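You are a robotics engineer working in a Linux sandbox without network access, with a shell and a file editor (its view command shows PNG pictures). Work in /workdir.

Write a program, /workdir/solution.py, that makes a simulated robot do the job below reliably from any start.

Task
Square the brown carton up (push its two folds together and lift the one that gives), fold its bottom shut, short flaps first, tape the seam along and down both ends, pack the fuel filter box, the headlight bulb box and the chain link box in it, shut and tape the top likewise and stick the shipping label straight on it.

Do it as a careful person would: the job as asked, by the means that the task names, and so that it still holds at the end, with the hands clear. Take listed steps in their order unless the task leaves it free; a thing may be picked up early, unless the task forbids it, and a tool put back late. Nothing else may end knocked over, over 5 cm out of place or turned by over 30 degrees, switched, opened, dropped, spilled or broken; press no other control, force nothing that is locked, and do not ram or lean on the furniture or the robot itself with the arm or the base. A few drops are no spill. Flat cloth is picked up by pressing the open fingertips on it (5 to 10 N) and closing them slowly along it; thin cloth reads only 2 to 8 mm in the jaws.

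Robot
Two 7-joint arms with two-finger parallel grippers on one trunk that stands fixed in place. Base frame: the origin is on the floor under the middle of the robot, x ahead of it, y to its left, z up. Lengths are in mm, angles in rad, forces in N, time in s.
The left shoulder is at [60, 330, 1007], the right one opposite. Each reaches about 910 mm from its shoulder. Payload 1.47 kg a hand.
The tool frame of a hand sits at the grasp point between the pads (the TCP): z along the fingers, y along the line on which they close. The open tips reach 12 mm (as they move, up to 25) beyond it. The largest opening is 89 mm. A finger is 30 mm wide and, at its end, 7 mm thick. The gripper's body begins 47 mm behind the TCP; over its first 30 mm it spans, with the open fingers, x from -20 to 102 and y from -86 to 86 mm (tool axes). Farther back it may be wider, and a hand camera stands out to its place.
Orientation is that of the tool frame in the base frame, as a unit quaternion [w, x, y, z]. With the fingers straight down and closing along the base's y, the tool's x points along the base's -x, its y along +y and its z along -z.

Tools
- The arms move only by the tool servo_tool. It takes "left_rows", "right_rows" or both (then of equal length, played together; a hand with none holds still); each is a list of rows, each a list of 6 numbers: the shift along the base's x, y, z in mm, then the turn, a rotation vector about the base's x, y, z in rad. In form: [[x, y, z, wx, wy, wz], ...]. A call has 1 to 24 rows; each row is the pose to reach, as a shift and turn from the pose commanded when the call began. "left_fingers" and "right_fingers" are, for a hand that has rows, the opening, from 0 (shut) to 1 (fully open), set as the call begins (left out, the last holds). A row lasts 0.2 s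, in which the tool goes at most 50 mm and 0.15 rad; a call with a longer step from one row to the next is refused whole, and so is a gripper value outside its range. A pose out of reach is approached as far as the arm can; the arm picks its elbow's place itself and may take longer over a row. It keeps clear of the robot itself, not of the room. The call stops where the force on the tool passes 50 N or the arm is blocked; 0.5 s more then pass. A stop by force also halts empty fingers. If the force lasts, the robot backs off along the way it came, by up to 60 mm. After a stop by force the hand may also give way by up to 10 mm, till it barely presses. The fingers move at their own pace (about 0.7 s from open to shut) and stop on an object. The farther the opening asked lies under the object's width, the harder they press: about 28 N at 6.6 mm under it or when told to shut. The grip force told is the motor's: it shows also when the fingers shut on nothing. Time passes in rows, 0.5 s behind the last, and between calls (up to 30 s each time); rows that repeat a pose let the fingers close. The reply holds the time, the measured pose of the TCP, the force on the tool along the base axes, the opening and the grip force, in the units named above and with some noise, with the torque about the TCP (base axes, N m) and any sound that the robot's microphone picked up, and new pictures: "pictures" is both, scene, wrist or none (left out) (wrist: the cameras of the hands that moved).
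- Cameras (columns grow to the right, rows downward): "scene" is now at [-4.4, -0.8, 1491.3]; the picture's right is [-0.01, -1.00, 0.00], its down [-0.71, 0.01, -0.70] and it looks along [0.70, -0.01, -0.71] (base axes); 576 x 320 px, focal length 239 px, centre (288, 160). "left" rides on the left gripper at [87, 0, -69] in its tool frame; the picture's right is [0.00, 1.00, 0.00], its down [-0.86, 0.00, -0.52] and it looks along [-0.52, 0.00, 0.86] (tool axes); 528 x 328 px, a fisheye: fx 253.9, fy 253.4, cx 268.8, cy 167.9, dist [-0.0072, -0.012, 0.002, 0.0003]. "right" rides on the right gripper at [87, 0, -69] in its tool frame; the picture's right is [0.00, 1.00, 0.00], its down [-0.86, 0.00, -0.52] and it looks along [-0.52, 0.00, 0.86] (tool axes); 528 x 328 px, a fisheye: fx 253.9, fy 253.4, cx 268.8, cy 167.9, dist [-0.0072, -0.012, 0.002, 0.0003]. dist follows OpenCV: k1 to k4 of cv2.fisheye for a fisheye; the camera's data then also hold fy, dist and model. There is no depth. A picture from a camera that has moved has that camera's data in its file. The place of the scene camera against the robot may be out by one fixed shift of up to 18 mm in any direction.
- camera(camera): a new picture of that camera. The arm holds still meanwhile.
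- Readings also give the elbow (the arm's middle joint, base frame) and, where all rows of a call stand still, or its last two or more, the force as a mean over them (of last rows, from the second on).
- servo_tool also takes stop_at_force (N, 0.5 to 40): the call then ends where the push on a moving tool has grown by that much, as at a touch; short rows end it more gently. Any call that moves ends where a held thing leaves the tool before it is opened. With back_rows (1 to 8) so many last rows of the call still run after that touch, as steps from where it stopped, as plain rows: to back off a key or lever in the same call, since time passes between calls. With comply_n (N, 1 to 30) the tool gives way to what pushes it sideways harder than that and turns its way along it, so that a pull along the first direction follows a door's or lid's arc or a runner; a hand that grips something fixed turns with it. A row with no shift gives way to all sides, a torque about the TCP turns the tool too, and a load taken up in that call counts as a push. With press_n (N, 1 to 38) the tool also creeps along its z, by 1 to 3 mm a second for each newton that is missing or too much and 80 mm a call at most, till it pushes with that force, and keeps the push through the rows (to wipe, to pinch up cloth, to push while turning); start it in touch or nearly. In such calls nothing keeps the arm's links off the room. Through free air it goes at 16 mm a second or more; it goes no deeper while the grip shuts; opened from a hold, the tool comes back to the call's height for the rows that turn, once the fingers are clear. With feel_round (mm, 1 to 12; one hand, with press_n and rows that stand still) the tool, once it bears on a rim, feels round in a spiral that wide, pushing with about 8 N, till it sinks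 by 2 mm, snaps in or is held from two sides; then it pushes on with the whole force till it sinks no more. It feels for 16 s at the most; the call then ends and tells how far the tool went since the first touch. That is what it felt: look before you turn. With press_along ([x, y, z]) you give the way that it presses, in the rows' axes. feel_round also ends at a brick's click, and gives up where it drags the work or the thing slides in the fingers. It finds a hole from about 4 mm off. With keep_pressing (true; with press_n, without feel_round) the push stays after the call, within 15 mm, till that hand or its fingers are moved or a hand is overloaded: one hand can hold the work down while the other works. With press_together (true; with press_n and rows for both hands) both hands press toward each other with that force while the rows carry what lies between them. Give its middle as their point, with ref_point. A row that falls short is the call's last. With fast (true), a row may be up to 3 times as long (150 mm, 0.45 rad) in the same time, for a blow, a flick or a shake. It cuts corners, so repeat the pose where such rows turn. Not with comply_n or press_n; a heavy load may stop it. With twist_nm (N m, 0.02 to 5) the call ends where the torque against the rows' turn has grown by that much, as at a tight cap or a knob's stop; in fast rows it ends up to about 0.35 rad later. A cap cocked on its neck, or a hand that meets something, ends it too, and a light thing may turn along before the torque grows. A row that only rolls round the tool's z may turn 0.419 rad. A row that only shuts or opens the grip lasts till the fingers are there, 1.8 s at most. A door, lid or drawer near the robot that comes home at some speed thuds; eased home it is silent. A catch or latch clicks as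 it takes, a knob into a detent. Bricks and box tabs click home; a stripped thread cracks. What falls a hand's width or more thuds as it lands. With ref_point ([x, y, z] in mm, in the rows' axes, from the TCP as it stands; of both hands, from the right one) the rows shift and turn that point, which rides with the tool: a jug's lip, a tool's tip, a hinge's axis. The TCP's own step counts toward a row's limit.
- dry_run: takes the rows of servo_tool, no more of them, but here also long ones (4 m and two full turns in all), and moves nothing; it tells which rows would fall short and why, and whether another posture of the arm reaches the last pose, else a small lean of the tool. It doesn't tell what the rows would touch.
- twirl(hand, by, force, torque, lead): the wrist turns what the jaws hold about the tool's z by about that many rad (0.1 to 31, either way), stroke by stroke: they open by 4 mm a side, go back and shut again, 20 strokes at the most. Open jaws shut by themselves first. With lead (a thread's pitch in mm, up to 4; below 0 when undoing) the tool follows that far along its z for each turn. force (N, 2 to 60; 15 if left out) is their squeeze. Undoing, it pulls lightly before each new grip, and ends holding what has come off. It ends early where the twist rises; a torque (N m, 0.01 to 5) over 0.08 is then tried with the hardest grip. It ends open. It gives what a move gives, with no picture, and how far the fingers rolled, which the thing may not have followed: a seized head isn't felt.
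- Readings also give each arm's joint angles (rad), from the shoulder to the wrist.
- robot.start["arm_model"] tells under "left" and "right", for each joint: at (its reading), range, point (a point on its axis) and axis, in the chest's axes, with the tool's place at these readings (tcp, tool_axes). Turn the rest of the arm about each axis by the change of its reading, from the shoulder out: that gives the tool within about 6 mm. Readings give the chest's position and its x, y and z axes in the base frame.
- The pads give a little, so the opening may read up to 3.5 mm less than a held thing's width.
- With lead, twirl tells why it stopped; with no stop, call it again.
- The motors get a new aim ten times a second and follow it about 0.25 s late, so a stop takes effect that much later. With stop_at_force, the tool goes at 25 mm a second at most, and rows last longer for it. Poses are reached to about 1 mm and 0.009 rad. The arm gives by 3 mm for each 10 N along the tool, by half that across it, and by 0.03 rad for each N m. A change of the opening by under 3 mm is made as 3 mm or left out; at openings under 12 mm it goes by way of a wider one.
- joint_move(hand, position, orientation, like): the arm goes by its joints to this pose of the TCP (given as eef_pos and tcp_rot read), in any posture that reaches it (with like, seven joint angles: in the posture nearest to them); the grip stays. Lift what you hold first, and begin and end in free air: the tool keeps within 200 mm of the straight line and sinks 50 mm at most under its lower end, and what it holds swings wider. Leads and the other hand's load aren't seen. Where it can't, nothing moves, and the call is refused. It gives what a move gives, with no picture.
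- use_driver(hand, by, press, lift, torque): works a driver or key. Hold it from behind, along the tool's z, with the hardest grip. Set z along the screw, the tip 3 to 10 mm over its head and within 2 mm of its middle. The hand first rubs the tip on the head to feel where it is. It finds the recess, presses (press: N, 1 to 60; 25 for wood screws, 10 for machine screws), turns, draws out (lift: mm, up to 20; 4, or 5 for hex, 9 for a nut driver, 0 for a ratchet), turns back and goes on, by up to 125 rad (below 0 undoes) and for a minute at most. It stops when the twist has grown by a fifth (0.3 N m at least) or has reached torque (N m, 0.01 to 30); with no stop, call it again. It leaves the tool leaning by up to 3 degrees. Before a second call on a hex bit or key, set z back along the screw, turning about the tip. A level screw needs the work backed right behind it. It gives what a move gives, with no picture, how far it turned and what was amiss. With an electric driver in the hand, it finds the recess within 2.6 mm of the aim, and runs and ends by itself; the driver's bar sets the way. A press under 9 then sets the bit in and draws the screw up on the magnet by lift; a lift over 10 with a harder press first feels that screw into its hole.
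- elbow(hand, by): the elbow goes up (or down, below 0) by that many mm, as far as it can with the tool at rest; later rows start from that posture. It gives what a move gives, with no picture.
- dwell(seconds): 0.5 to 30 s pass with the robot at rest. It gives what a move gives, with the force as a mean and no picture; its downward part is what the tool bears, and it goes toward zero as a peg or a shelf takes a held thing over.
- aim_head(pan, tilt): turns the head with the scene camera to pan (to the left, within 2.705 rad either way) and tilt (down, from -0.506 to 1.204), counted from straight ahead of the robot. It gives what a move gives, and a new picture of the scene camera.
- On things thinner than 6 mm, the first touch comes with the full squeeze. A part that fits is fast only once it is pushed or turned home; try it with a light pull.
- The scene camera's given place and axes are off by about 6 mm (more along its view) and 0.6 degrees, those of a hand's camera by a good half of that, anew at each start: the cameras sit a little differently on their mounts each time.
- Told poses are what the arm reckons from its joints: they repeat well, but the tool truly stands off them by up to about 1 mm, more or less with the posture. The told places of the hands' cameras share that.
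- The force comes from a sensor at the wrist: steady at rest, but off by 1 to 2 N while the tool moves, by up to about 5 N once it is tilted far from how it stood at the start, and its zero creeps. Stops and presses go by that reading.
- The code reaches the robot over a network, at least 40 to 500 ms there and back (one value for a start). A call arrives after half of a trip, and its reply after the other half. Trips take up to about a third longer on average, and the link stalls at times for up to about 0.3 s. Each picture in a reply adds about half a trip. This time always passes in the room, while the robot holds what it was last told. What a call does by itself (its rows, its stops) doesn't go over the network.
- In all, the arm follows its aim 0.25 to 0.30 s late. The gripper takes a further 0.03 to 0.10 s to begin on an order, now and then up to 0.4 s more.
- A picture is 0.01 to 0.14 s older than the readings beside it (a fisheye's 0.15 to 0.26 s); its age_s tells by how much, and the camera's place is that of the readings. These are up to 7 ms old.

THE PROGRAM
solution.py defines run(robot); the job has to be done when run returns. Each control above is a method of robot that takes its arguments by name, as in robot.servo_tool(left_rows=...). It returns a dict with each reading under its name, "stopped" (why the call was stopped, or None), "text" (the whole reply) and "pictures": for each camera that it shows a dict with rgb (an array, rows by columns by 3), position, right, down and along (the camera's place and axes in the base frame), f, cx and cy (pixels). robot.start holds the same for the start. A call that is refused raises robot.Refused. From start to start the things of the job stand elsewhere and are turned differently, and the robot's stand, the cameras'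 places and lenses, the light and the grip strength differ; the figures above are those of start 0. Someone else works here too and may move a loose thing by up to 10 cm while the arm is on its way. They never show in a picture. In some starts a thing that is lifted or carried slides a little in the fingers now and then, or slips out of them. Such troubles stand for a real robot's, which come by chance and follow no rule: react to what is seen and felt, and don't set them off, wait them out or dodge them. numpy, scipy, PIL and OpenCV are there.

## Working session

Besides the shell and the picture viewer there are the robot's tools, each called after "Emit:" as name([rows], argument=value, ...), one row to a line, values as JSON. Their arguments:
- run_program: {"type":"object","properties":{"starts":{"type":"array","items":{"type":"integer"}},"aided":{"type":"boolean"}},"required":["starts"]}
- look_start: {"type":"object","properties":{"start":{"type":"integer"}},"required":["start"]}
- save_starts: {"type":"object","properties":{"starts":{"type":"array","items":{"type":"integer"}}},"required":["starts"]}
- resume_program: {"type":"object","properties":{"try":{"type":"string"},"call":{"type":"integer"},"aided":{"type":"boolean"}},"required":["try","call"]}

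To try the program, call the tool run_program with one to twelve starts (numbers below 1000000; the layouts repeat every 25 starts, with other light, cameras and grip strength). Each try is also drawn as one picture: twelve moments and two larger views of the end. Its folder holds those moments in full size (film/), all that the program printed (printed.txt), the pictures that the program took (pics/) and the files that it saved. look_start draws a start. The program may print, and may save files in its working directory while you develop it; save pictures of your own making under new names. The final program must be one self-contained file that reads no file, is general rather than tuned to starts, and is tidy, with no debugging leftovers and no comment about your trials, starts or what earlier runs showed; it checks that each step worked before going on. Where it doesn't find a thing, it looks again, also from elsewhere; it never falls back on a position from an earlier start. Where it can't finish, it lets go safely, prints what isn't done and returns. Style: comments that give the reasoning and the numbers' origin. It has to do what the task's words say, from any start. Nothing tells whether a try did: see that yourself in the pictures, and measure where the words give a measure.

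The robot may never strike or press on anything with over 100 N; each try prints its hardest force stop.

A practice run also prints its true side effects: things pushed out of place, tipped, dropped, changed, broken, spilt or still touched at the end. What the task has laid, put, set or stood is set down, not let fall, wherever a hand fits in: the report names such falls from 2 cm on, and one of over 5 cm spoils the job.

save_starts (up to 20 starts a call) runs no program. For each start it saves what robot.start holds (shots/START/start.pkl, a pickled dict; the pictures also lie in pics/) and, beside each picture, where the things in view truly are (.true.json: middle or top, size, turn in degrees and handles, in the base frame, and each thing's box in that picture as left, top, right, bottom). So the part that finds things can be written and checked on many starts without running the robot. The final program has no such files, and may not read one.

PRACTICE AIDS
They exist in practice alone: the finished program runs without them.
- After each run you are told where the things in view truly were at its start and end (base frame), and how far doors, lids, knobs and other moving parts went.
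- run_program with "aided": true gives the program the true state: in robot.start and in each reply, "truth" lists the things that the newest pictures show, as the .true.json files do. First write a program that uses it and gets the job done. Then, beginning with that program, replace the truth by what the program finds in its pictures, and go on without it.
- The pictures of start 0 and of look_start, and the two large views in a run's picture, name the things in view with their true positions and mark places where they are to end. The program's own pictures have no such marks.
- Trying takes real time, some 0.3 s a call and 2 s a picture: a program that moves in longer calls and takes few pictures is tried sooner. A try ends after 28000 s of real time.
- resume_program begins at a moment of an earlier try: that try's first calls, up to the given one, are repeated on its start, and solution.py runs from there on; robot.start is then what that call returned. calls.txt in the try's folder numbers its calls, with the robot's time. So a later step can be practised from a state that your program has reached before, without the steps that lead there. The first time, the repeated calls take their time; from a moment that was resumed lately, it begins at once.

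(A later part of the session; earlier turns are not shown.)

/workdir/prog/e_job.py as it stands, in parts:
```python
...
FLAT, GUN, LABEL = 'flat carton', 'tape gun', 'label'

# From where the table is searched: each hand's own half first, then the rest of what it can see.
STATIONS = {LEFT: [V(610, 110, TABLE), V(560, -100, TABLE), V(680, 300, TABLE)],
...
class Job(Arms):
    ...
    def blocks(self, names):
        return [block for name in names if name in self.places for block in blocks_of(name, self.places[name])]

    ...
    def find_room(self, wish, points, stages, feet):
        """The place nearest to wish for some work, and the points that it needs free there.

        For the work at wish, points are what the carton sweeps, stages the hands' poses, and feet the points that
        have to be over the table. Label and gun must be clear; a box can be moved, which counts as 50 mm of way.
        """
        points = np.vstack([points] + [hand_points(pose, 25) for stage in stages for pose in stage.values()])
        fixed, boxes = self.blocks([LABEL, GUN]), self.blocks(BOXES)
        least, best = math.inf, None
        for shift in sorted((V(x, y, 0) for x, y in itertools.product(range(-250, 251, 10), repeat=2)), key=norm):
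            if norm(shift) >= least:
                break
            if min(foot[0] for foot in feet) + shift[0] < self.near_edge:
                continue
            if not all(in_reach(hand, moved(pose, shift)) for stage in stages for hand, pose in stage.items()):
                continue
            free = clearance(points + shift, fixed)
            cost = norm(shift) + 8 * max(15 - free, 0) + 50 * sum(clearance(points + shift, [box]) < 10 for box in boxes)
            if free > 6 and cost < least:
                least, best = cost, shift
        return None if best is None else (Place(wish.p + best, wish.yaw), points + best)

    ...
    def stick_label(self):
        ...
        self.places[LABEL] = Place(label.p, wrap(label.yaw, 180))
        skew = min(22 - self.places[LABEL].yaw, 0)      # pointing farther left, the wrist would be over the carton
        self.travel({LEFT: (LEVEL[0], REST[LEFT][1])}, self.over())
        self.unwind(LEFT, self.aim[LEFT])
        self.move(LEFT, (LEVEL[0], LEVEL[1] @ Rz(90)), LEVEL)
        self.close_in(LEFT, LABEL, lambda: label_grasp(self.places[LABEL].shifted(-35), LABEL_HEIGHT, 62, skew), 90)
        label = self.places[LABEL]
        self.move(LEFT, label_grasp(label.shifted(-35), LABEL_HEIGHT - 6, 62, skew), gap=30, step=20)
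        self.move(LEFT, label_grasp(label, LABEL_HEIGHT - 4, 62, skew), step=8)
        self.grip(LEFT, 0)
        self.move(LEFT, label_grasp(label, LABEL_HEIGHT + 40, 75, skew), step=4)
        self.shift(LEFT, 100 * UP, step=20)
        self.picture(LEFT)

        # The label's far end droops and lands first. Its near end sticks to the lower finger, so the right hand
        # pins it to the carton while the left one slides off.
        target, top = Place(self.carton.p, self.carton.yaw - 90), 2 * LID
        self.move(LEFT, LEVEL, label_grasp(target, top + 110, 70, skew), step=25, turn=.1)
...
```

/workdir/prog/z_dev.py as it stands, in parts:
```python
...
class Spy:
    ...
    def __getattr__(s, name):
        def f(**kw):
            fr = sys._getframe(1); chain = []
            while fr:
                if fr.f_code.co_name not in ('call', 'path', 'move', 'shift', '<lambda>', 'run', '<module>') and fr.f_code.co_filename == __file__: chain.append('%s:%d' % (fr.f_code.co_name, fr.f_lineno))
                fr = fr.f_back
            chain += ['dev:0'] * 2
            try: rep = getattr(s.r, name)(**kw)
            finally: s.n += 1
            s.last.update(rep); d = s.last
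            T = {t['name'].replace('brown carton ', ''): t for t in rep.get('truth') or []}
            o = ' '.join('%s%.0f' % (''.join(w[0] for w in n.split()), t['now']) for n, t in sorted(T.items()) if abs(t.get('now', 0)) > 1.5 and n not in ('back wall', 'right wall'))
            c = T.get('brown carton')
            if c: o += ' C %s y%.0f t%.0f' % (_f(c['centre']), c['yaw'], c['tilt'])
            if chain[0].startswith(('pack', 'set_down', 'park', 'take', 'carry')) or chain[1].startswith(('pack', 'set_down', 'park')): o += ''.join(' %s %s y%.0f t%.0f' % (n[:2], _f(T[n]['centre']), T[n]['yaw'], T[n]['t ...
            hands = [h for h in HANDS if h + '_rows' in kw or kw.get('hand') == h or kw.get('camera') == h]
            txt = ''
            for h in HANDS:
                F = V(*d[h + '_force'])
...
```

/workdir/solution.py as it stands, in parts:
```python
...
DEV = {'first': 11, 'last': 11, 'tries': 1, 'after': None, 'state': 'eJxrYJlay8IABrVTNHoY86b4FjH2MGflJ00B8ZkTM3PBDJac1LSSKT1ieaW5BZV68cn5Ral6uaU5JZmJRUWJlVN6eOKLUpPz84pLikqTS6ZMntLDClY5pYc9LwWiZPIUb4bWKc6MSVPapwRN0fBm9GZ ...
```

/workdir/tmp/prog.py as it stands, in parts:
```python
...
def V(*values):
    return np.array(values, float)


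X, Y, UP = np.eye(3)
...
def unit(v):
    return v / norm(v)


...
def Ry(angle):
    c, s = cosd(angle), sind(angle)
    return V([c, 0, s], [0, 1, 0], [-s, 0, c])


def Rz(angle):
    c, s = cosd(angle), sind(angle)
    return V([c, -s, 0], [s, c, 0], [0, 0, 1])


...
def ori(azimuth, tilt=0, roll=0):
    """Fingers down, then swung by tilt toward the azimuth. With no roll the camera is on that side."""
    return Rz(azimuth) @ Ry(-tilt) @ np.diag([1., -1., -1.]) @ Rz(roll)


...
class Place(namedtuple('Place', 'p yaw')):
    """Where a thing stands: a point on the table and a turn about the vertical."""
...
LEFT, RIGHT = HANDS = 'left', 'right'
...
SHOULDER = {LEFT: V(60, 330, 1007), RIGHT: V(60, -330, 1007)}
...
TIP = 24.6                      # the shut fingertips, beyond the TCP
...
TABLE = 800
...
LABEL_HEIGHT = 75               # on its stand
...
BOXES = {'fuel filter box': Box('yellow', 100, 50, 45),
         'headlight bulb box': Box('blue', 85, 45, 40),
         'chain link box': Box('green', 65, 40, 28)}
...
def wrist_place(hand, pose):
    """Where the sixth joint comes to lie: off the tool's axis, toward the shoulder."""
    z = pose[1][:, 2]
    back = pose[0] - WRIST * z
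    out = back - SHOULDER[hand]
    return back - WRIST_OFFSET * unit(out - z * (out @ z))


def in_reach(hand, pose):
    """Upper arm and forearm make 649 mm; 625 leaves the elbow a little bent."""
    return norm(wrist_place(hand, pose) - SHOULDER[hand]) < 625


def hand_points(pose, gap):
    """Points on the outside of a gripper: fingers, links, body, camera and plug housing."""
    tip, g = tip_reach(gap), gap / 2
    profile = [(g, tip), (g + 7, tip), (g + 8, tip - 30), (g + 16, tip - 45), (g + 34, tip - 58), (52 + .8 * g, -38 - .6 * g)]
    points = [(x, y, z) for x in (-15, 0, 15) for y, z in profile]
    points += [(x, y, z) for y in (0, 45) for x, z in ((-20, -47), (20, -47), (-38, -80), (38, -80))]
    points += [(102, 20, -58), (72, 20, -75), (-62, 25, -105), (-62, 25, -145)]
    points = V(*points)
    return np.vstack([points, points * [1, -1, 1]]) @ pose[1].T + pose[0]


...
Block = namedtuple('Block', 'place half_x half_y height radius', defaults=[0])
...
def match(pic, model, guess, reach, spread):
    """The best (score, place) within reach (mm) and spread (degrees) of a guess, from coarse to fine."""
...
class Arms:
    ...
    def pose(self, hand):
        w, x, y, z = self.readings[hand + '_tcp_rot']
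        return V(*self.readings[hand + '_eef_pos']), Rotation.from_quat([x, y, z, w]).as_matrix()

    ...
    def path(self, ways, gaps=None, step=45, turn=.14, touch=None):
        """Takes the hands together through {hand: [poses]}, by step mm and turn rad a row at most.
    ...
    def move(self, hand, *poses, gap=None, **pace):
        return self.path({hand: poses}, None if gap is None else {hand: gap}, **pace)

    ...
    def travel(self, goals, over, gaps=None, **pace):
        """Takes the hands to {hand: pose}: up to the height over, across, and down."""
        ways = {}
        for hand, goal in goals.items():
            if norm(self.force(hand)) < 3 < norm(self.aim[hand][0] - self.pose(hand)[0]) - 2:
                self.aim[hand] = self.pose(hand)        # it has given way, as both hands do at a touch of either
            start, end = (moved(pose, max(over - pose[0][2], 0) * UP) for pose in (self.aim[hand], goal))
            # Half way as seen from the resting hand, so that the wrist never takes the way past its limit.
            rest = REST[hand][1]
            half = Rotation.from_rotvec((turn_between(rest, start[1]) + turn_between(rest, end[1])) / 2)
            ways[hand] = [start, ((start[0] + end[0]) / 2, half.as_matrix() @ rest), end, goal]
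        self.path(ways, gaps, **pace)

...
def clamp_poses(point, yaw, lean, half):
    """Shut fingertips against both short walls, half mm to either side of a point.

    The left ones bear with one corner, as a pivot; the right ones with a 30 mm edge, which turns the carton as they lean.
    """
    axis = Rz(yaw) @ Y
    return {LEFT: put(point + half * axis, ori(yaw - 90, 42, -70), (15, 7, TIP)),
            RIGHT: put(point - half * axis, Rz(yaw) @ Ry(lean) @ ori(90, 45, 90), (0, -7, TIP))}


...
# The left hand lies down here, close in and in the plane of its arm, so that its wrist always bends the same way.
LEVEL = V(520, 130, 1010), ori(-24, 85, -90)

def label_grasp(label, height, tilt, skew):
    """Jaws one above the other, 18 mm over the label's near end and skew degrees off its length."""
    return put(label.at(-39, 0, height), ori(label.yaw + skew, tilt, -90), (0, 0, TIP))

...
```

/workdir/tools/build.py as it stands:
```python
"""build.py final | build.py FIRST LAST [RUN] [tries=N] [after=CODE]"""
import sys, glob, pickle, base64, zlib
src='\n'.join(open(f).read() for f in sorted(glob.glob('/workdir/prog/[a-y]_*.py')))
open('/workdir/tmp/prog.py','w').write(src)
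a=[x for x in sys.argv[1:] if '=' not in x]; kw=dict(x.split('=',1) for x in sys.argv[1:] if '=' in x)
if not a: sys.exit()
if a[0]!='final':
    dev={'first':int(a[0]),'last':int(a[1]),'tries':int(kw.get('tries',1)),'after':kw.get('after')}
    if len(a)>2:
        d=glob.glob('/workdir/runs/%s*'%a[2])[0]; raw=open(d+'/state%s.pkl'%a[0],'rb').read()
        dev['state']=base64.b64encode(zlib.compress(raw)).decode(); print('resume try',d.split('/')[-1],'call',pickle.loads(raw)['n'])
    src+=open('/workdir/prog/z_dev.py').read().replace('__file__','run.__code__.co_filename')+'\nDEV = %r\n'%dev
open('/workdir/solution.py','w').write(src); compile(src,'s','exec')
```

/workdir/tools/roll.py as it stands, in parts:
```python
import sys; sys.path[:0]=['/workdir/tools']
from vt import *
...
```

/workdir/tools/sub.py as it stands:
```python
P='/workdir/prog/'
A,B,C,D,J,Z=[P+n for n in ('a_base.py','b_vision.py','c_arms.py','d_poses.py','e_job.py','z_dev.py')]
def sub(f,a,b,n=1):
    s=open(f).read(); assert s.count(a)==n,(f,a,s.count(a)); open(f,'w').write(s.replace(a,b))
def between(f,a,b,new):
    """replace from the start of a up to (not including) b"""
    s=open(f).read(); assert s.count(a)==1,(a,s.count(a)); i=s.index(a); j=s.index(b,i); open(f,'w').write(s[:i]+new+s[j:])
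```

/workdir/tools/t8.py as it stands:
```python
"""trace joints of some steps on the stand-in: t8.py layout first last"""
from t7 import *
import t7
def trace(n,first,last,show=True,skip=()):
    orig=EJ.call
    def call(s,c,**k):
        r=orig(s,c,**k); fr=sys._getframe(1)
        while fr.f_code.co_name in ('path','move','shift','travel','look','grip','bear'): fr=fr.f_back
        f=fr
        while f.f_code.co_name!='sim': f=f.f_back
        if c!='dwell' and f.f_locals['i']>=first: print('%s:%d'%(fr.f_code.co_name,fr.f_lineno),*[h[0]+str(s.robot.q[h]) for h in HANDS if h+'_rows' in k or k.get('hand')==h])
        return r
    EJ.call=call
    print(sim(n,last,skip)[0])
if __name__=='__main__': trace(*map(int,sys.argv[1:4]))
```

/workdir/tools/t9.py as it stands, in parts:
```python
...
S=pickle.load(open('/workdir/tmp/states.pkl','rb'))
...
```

View /workdir/tmp/m.png

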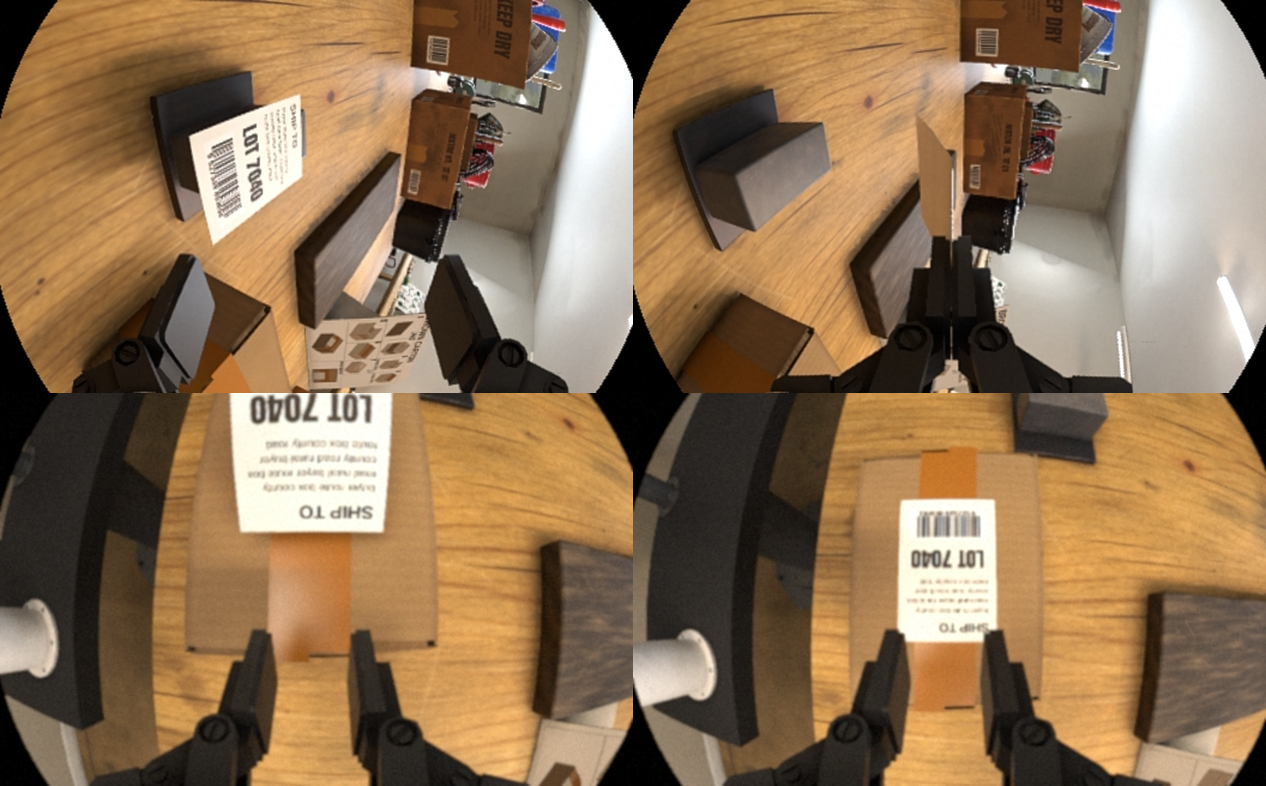

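```bash
cd /workdir; cat > tmp/ed.py <<'E'
import sys; sys.path.insert(0,'/workdir/tools')
from sub import *
sub(J,"""        self.move(LEFT, label_grasp(label, LABEL_HEIGHT - 4, 62, skew), step=8)
""","""        # The slanting jaws rise before they shut, or they would lever the label against its stand.
        self.move(LEFT, *(label_grasp(label, LABEL_HEIGHT + z, 62, skew) for z in (-4, 7)), step=8)
""")
sub(J,"""        fixed, boxes = self.blocks([LABEL, GUN]), self.blocks(BOXES)
""","""        back = Block(Place(V(self.near_edge + WORK_DEPTH + 300, 0, TABLE), 0), 300, 1000, 60)
        fixed, boxes = self.blocks([LABEL, GUN]) + [back], self.blocks(BOXES)
""")
sub(J,"""# From where the table is searched""","""WORK_DEPTH = 395        # of the table's front part; behind it stand things that are no part of the job

# From where the table is searched""")
sub(D,"LEVEL = V(520, 130, 1010)","LEVEL = V(550, 115, 1010)")
sub(Z,"""    finally:
""","""    finally:
        if DEV['last'] < 11: spy.camera(camera='scene'); robot.aim_head(pan=2.6, tilt=0)
""")
E
python3 tmp/ed.py; python3 tools/build.py; rm tmp/states.pkl; cd tools; nproc; for i in 0 1 2 3; do python3 t7.py $(seq $i 4 24) > ../tmp/o$i.txt & done; wait; cat ../tmp/o[0-3].txt | sort -n | python3 -c "
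import sys,re
for l in sys.stdin:
    n,_,r=l.partition(' ')
    keep=[x[:70] for x in r.strip().split('; ') if '!!' in x or 'ERR' in x or re.search(r'link -|arms -(9|1\d|2\d)|J\d 0.0',x)]
    print(n,r[:30] if n.startswith('P') else '',keep)
"
```

```text
2
0  []
P:chai 4 2:quarter_turn:1013 rJ4 0.3  ['2:quarter_turn:1016 rJ6 0.05 ', '2:quarter_turn:1016 ERR -96 l[ 0.6  0.1 -0.   2.   0.9  0.8 -0.3] r[ 2', '2:quarter_turn:1016 rJ5 0.05 ', '2:quarter_turn:1020 ERR -40 l[ 0.6  0.2 -0.   2.1  1.   0.7 -0.5] r[ 2', '2:quarter_turn:1020 rJ5 0.05 ', '2:quarter_turn:1021 ERR -48 l[ 0.5  0.1 -0.   2.1  1.   0.8 -0.6] r[ 2', '2:quarter_turn:1021 rJ5 0.05 ', '3:measure:17 ERR -2e+02 r[ 2.2 -0.6 -2.   1.3  3.  -1.6 -2.7]', '3:measure:17 rJ5 0.05 ', '3:measure:17 rJ6 0.099 ', '3:measure:17 rJ1 0.076 ', '3:fold:1060 rJ1 0.076 ', '3:fold:1062 rJ1 0.05 ', '3:fold:1069 arms -13 13,9', '3:fold:1072 rJ1 0.051 ', '3:fold:1075 rJ1 0.051 ', '3:fold:1075 rJ7 0.05 ', '3:fold:1075 ERR -1.5e+02 r[ 2.5 -1.8 -0.7  2.1  1.7 -1.6 -3. ]', '3:fold:1075 rJ6 0.05 ', '3:fold:1076 ERR -1.5e+02 r[ 2.5 -1.9 -0.7  2.1  1.7 -1.6 -3. ]', '3:fold:1076 rJ6 0.05 ', '3:fold:1087 ERR -1.7e+02 r[ 2.4 -1.8 -0.6  2.   1.8 -1.6 -3. ]', '3:fold:1087 rJ6 0.05 ', '3:fold:1087 arms -15 13,13', '4:measure:17 ERR -1.7e+02 r[ 2.4 -1.8 -0.6  2.   1.8 -1.6 -3. ]', '4:measure:17 rJ6 0.05 ', '4:measure:17 rJ7 0.05 ', '4:close_in:18 rJ6 0.05 ', '4:tape:1121 rJ7 0.05 ', '4:tape:1121 ERR -2.4e+02 r[ 1.9 -1.2 -1.1  2.3  1.5 -1.6 -3. ]']
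P:chai P:head 10 3:fold:1062 arms 16  []
P:fuel 12 3:fold:1062 arms 16 13,15;  []
P:fuel 14 3:fold:1062 arms 16 13,15;  ['11:stick_label:1220 lJ5 0.089 ', '11:stick_label:1232 lJ5 0.088']
P:fuel 15 3:fold:1062 arms 16 13,15;  []
P:fuel 16 3:fold:1062 arms 16 13,15;  []
P:fuel 21 3:fold:1062 arms 16 13,15;  ['11:stick_label:1231 lJ6 0.078 ']
P:fuel 23 3:fold:1062 arms 16 13,15;  []
P:fuel 24 3:fold:1062 arms 16 13,15;  []
P:fuel 3 3:fold:1062 arms 16 13,15; 3 []
P:fuel 5 3:fold:1062 arms 16 13,15; 3 []
P:fuel 8 3:fold:1062 arms 16 13,15; 3 []
P:fuel 9 3:fold:1062 arms 16 13,15; 3 []
P:head P:chai 7 2:close_in:18 ERR -15 ['P:chai 7 2:close_in:18 ERR -15 l[ 0.6  1.1  0.3  0.2 -0.2  1.8  0.9]', '2:close_in:18 lJ4 0.05 ', '2:pick_box:855 ERR -8.6 l[ 0.6  1.4  0.3 -0.  -0.3  1.8  0.8]', '2:pick_box:855 lJ4 0.05 ', '2:pick_box:856 ERR -20 l[ 0.6  1.5  0.3 -0.  -0.3  1.7  0.8]', '2:pick_box:856 lJ4 0.05 ', '2:take:863 ERR -20 l[ 0.6  1.5  0.4 -0.  -0.4  1.7  0.8]', '2:take:863 lJ4 0.05 ', '2:take:865 ERR -20 l[ 0.6  1.5  0.4 -0.  -0.4  1.7  0.8]', '2:take:865 lJ4 0.05 ', '2:take:868 ERR -19 l[ 0.6  1.5  0.4 -0.  -0.4  1.7  0.8]', '2:take:868 lJ4 0.05 ', '2:park:892 lJ4 0.05 ', '2:park:892 ERR -17 l[ 0.6  1.   0.3  0.4 -0.2  1.8  0.9]', '6:close_in:18 ERR -7.5 l[ 0.4  0.9  0.   0.5 -0.   1.7 -0.6]', '6:pack:1188 ERR -7.1 l[ 0.4  0.9  0.   0.5 -0.   1.7 -0.6]', '11:stick_label:1220 lJ5 0.082 ', '11:stick_label:1227 lJ5 0.051 ', '11:stick_label:1230 lJ5 0.055 ', '11:stick_label:1231 lJ5 0.054 ', '11:stick_label:1232 lJ5 0.079']
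1  []
2  []
6  []
11  ['8:close_in:18 ERR -19 l[ 0.3  1.4  0.1 -0.  -0.1  1.8  1.5]', '8:close_in:18 lJ4 0.05 ', '8:pick_box:855 ERR -19 l[ 0.3  1.4  0.1 -0.  -0.1  1.8  1.5]', '8:pick_box:855 lJ4 0.05 ', '8:pick_box:856 ERR -31 l[ 0.3  1.5  0.2 -0.  -0.2  1.7  1.5]', '8:pick_box:856 lJ4 0.05 ', '8:take:863 ERR -31 l[ 0.3  1.5  0.2 -0.  -0.2  1.7  1.5]', '8:take:863 lJ4 0.05 ', '8:take:865 ERR -31 l[ 0.3  1.5  0.2 -0.  -0.2  1.7  1.5]', '8:take:865 lJ4 0.05 ', '8:take:868 ERR -30 l[ 0.3  1.5  0.3 -0.  -0.3  1.7  1.5]', '8:take:868 lJ4 0.05 ', '8:pack:1188 ERR -14 l[ 0.3  1.3  0.5 -0.  -0.5  1.9  1.5]', '8:pack:1188 lJ4 0.05 ']
13  []
17  []
18  ['2:quarter_turn:1016 rJ6 0.05 ', '2:quarter_turn:1016 ERR -96 l[ 0.6  0.1 -0.   2.   0.9  0.8 -0.3] r[ 2', '2:quarter_turn:1016 rJ5 0.05 ', '2:quarter_turn:1020 ERR -40 l[ 0.6  0.2 -0.   2.1  1.   0.7 -0.5] r[ 2', '2:quarter_turn:1020 rJ5 0.05 ', '2:quarter_turn:1021 ERR -48 l[ 0.5  0.1 -0.   2.1  1.   0.8 -0.6] r[ 2', '2:quarter_turn:1021 rJ5 0.05 ', '3:measure:17 ERR -2e+02 r[ 2.2 -0.6 -2.   1.3  3.  -1.6 -2.7]', '3:measure:17 rJ5 0.05 ', '3:measure:17 rJ6 0.099 ', '3:measure:17 rJ1 0.076 ', '3:fold:1060 rJ1 0.076 ', '3:fold:1062 rJ1 0.05 ', '3:fold:1069 arms -13 13,9', '3:fold:1072 rJ1 0.051 ', '3:fold:1075 rJ1 0.051 ', '3:fold:1075 rJ7 0.05 ', '3:fold:1075 ERR -1.5e+02 r[ 2.5 -1.8 -0.7  2.1  1.7 -1.6 -3. ]', '3:fold:1075 rJ6 0.05 ', '3:fold:1076 ERR -1.5e+02 r[ 2.5 -1.9 -0.7  2.1  1.7 -1.6 -3. ]', '3:fold:1076 rJ6 0.05 ', '3:fold:1087 ERR -1.7e+02 r[ 2.4 -1.8 -0.6  2.   1.8 -1.6 -3. ]', '3:fold:1087 rJ6 0.05 ', '3:fold:1087 arms -15 13,13', '4:measure:17 ERR -1.7e+02 r[ 2.4 -1.8 -0.6  2.   1.8 -1.6 -3. ]', '4:measure:17 rJ6 0.05 ', '4:measure:17 rJ7 0.05 ', '4:close_in:18 rJ6 0.05 ', '4:tape:1121 rJ7 0.05 ', '4:tape:1121 ERR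 -2.4e+02 r[ 1.7 -0.9 -1.1  2.3  1.7 -1.3 -3. ]']
19  []
20  []
22  []
```

```bash
cd /workdir/tools && python3 t8.py 18 2 2 2>&1 | cut -c1-130 | head -8; cat > ../tmp/a.py <<'E'
from t9 import *
for n in range(25):
    s=S[n,1]; print(n,s['carton'][1][:2].round(),round(s['carton'][2]),s['near_edge'],S[n,2]['bench'][1][:2],end=' | ')
k=K[LEFT]; print(k.rng)
for j4 in (-.05,0,.1,.3,.5,.7,.9):
    p,R,P,A=k.fk(V(0,1,0,j4,0,1.7,0)); print(j4,norm(P[5]-P[1]).round(),norm(wrist_place(LEFT,(p,R))-SHOULDER[LEFT]).round(),P[5],wrist_place(LEFT,(p,R)))
E
PYTHONPATH=. python3 ../tmp/a.py
```

```text
quarter_turn:1012 l[ 0.5  0.6  0.   1.5  0.8  1.2 -0.6] r[ 0.2 -0.5 -0.7  2.7  0.7  0.8 -0.7]
quarter_turn:1013 l[ 0.5  0.6  0.   1.5  0.8  1.1 -0.7] r[ 0.6 -0.7 -1.1  2.9  1.8  0.4 -2.3]
quarter_turn:1015 l[ 0.5  0.6  0.   1.5  0.8  1.1 -0.7] r[ 0.7 -0.6 -1.1  2.9  2.   0.4 -2.5]
quarter_turn:1016 l[ 0.6  0.1 -0.   2.   0.9  0.8 -0.3] r[ 2.2 -1.3 -1.3  1.3  2.5 -1.6 -2.5]
quarter_turn:1016 l[ 0.6  0.2 -0.   2.1  1.   0.7 -0.5] r[ 2.5 -1.1 -2.3  1.1  3.  -1.6 -2.8]
quarter_turn:1020 l[ 0.6  0.2  0.   2.1  1.   0.7 -0.5] r[ 2.5 -1.1 -2.3  1.1  3.  -1.6 -2.8]
quarter_turn:1021 l[ 0.5  0.1 -0.   2.1  1.   0.8 -0.6] r[ 2.4 -1.  -2.3  1.1  3.  -1.6 -2.8]
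['2:call:7 rJ4 0.28 ', '2:call:7 rJ7 0.22 ', '2:call:7 rJ6 0.05 ', '2:call:7 ERR -96 l[ 0.6  0.1 -0.   2.   0.9  0.8 -0.3] r[ 2.3 Traceback (most recent call last):
  File "/workdir/tools/../tmp/a.py", line 1, in <module>
    from t9 import *
  File "/workdir/tools/t9.py", line 2, in <module>
    from t7 import *
  File "/workdir/tools/t7.py", line 2, in <module>
    import emu, re, sys
  File "/workdir/tools/emu.py", line 2, in <module>
    from base0 import Kin, ARM, logR, rv, R2q, q2R
  File "/workdir/src/base0.py", line 3, in <module>
    import cv2
ModuleNotFoundError: No module named 'cv2'
```

```bash
cd /workdir/tools && cp ../tmp/a.py a.py && python3 a.py
```

```text
P:fuel P:fuel P:head P:chai P:fuel P:chai P:head P:fuel P:fuel P:fuel P:fuel P:fuel P:fuel P:fuel P:fuel P:fuel 0 [ 647. -264.] -7 451.0 [ 540. -180.] | 1 [ 547. -258.] -25 403.0 [ 500. -190.] | 2 [ 520. -278.] 0 355.0 [ 500. -180.] | 3 [ 628. -255.] -3 451.0 [ 540. -180.] | 4 [ 524. -236.] -27 403.0 [ 500. -180.] | 5 [ 582. -313.] -13 397.0 [ 520. -210.] | 6 [ 407. -268.] 4 355.0 [ 490. -190.] | 7 [ 610. -368.] 0 448.0 [ 540. -180.] | 8 [ 427. -358.] 10 349.0 [ 500. -200.] | 9 [ 560. -364.] -11 355.0 [ 480. -180.] | 10 [ 521. -388.] -12 403.0 [ 500. -180.] | 11 [ 620. -328.] 0 451.0 [ 540. -180.] | 12 [ 505. -370.] 10 403.0 [ 500. -180.] | 13 [ 520. -278.] 0 349.0 [ 500. -180.] | 14 [ 656. -268.] 6 451.0 [ 540. -180.] | 15 [ 549. -233.] 31 403.0 [ 500. -180.] | 16 [ 531. -350.] -16 400.0 [ 500. -180.] | 17 [ 506. -344.] -23 403.0 [ 490. -200.] | 18 [ 500. -237.] -23 355.0 [ 500. -180.] | 19 [ 543. -363.] -2 352.0 [ 440. -230.] | 20 [ 570. -278.] 0 403.0 [ 500. -180.] | 21 [ 421. -230.] 6 352.0 [ 470. -180.] | 22 [ 480. -355.] -4 358.0 [ 460. -230.] | 23 [ 544. -264.] 2 400.0 [ 500. -180.] | 24 [ 474.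 -317.] 5 355.0 [ 450. -210.] | [[-3.1  3.1]
 [-2.   2.1]
 [-3.1  3.1]
 [-0.1  3.2]
 [-3.1  3.1]
 [-1.7  3.1]
 [-3.1  3.1]]
-0.05 633.0 633.0 [ 568.5  330.  1383.4] [ 568.3  330.  1383.6]
0 636.0 636.0 [ 581.3  330.  1371.4] [ 581.1  330.  1371.6]
0.1 642.0 642.0 [ 605.   330.  1345.5] [ 604.9  330.  1345.8]
0.3 648.0 648.0 [ 644.2  330.  1287.4] [ 644.1  330.  1287.6]
0.5 648.0 648.0 [ 671.1  330.  1222.6] [ 671.   330.  1222.9]
0.7 642.0 642.0 [ 684.6  330.  1153.8] [ 684.6  330.  1154.1]
0.9 629.0 629.0 [ 684.1  330.  1083.7] [ 684.2  330.  1084. ]
```

```bash
cd /workdir && cat > tmp/ed.py <<'E'
import sys; sys.path.insert(0,'/workdir/tools')
from sub import *
sub(D,"""Rz(yaw) @ Ry(lean) @ ori(90, 45, 90), (0, -7, TIP))}""","""Rz(yaw) @ Ry(lean) @ ori(90, tilt, 90), (0, -7, TIP))}""")
sub(D,"""    axis = Rz(yaw) @ Y
""","""    axis = Rz(yaw) @ Y
    tilt = 45 - .6 * min(yaw, 0)        # keeps the right wrist from coming too near its shoulder
""")
sub(A,'''def hand_points(''','''def leaned_into_reach(hand, pose):
    """The pose, tilted about the TCP as far as it takes to bring the wrist within reach."""
    axis = unit(np.cross(pose[0] - SHOULDER[hand], UP))
    leaned = [(pose[0], Rotation.from_rotvec(axis * angle).as_matrix() @ pose[1]) for angle in np.arange(0, 1, .05)]
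    return next((other for other in leaned if in_reach(hand, other)), pose)


def hand_points(''')
sub(C,"""            ways[hand] = [start, ((start[0] + end[0]) / 2, half.as_matrix() @ rest), end, goal]
""","""            middle = (start[0] + end[0]) / 2, half.as_matrix() @ rest
            ways[hand] = [leaned_into_reach(hand, pose) for pose in (start, middle, end)] + [goal]
""")
E
python3 tmp/ed.py; python3 tools/build.py; cat > tools/all.sh <<'E'
#!/bin/bash
cd /workdir; python3 tools/build.py; cd tools; for i in 0 1; do python3 t7.py $(seq $i 2 24) > ../tmp/o$i.txt & done; wait; cat ../tmp/o[01].txt | python3 -c "
import sys,re
o=[]
for l in sys.stdin:
    m=re.match(r'((?:P:\w+ )*)(\d+) (.*)',l); p,n,r=m.groups()
    keep=[x[:34].strip() for x in r.strip().split('; ') if '!!' in x or 'ERR' in x or re.search(r'link -|arms -(9|1\d|2\d)|J\d 0.0',x)]
    if keep: o.append((int(n),p,keep[:4]))
for x in sorted(o): print(*x)
"
E
chmod +x tools/all.sh; tools/all.sh; cd tools; python3 t8.py 18 2 2 2>&1 | cut -c1-130 | head -4
```

```text
7 P:head P:chai  ['11:stick_label:1229 lJ5 0.082', '11:stick_label:1236 lJ5 0.051', '11:stick_label:1239 lJ5 0.055', '11:stick_label:1240 lJ5 0.054']
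14 P:fuel  ['11:stick_label:1229 lJ5 0.089', '11:stick_label:1241 lJ5 0.088']
21 P:fuel  ['11:stick_label:1240 lJ6 0.078']
quarter_turn:1021 l[ 0.5  0.6  0.   1.5  0.8  1.2 -0.6] r[ 0.4 -0.4 -1.   2.6  0.9  1.  -1. ]
quarter_turn:1022 l[ 0.5  0.6  0.   1.5  0.8  1.1 -0.7] r[ 0.7 -0.2 -1.4  2.8  1.5  1.  -2.2]
quarter_turn:1024 l[ 0.5  0.6  0.   1.5  0.8  1.1 -0.7] r[ 0.7 -0.2 -1.3  2.8  1.6  1.  -2.2]
quarter_turn:1025 l[ 0.6  0.1 -0.   2.   0.9  0.8 -0.3] r[ 0.4  0.1 -0.7  1.9  0.8  1.6 -0.5]
```

```bash
cd /workdir && sed -i 's/LEVEL = V(550, 115, 1010)/LEVEL = V(525, 125, 1010)/' prog/d_poses.py && tools/all.sh; python3 tools/build.py 0 10
```

```text
(no output)
```

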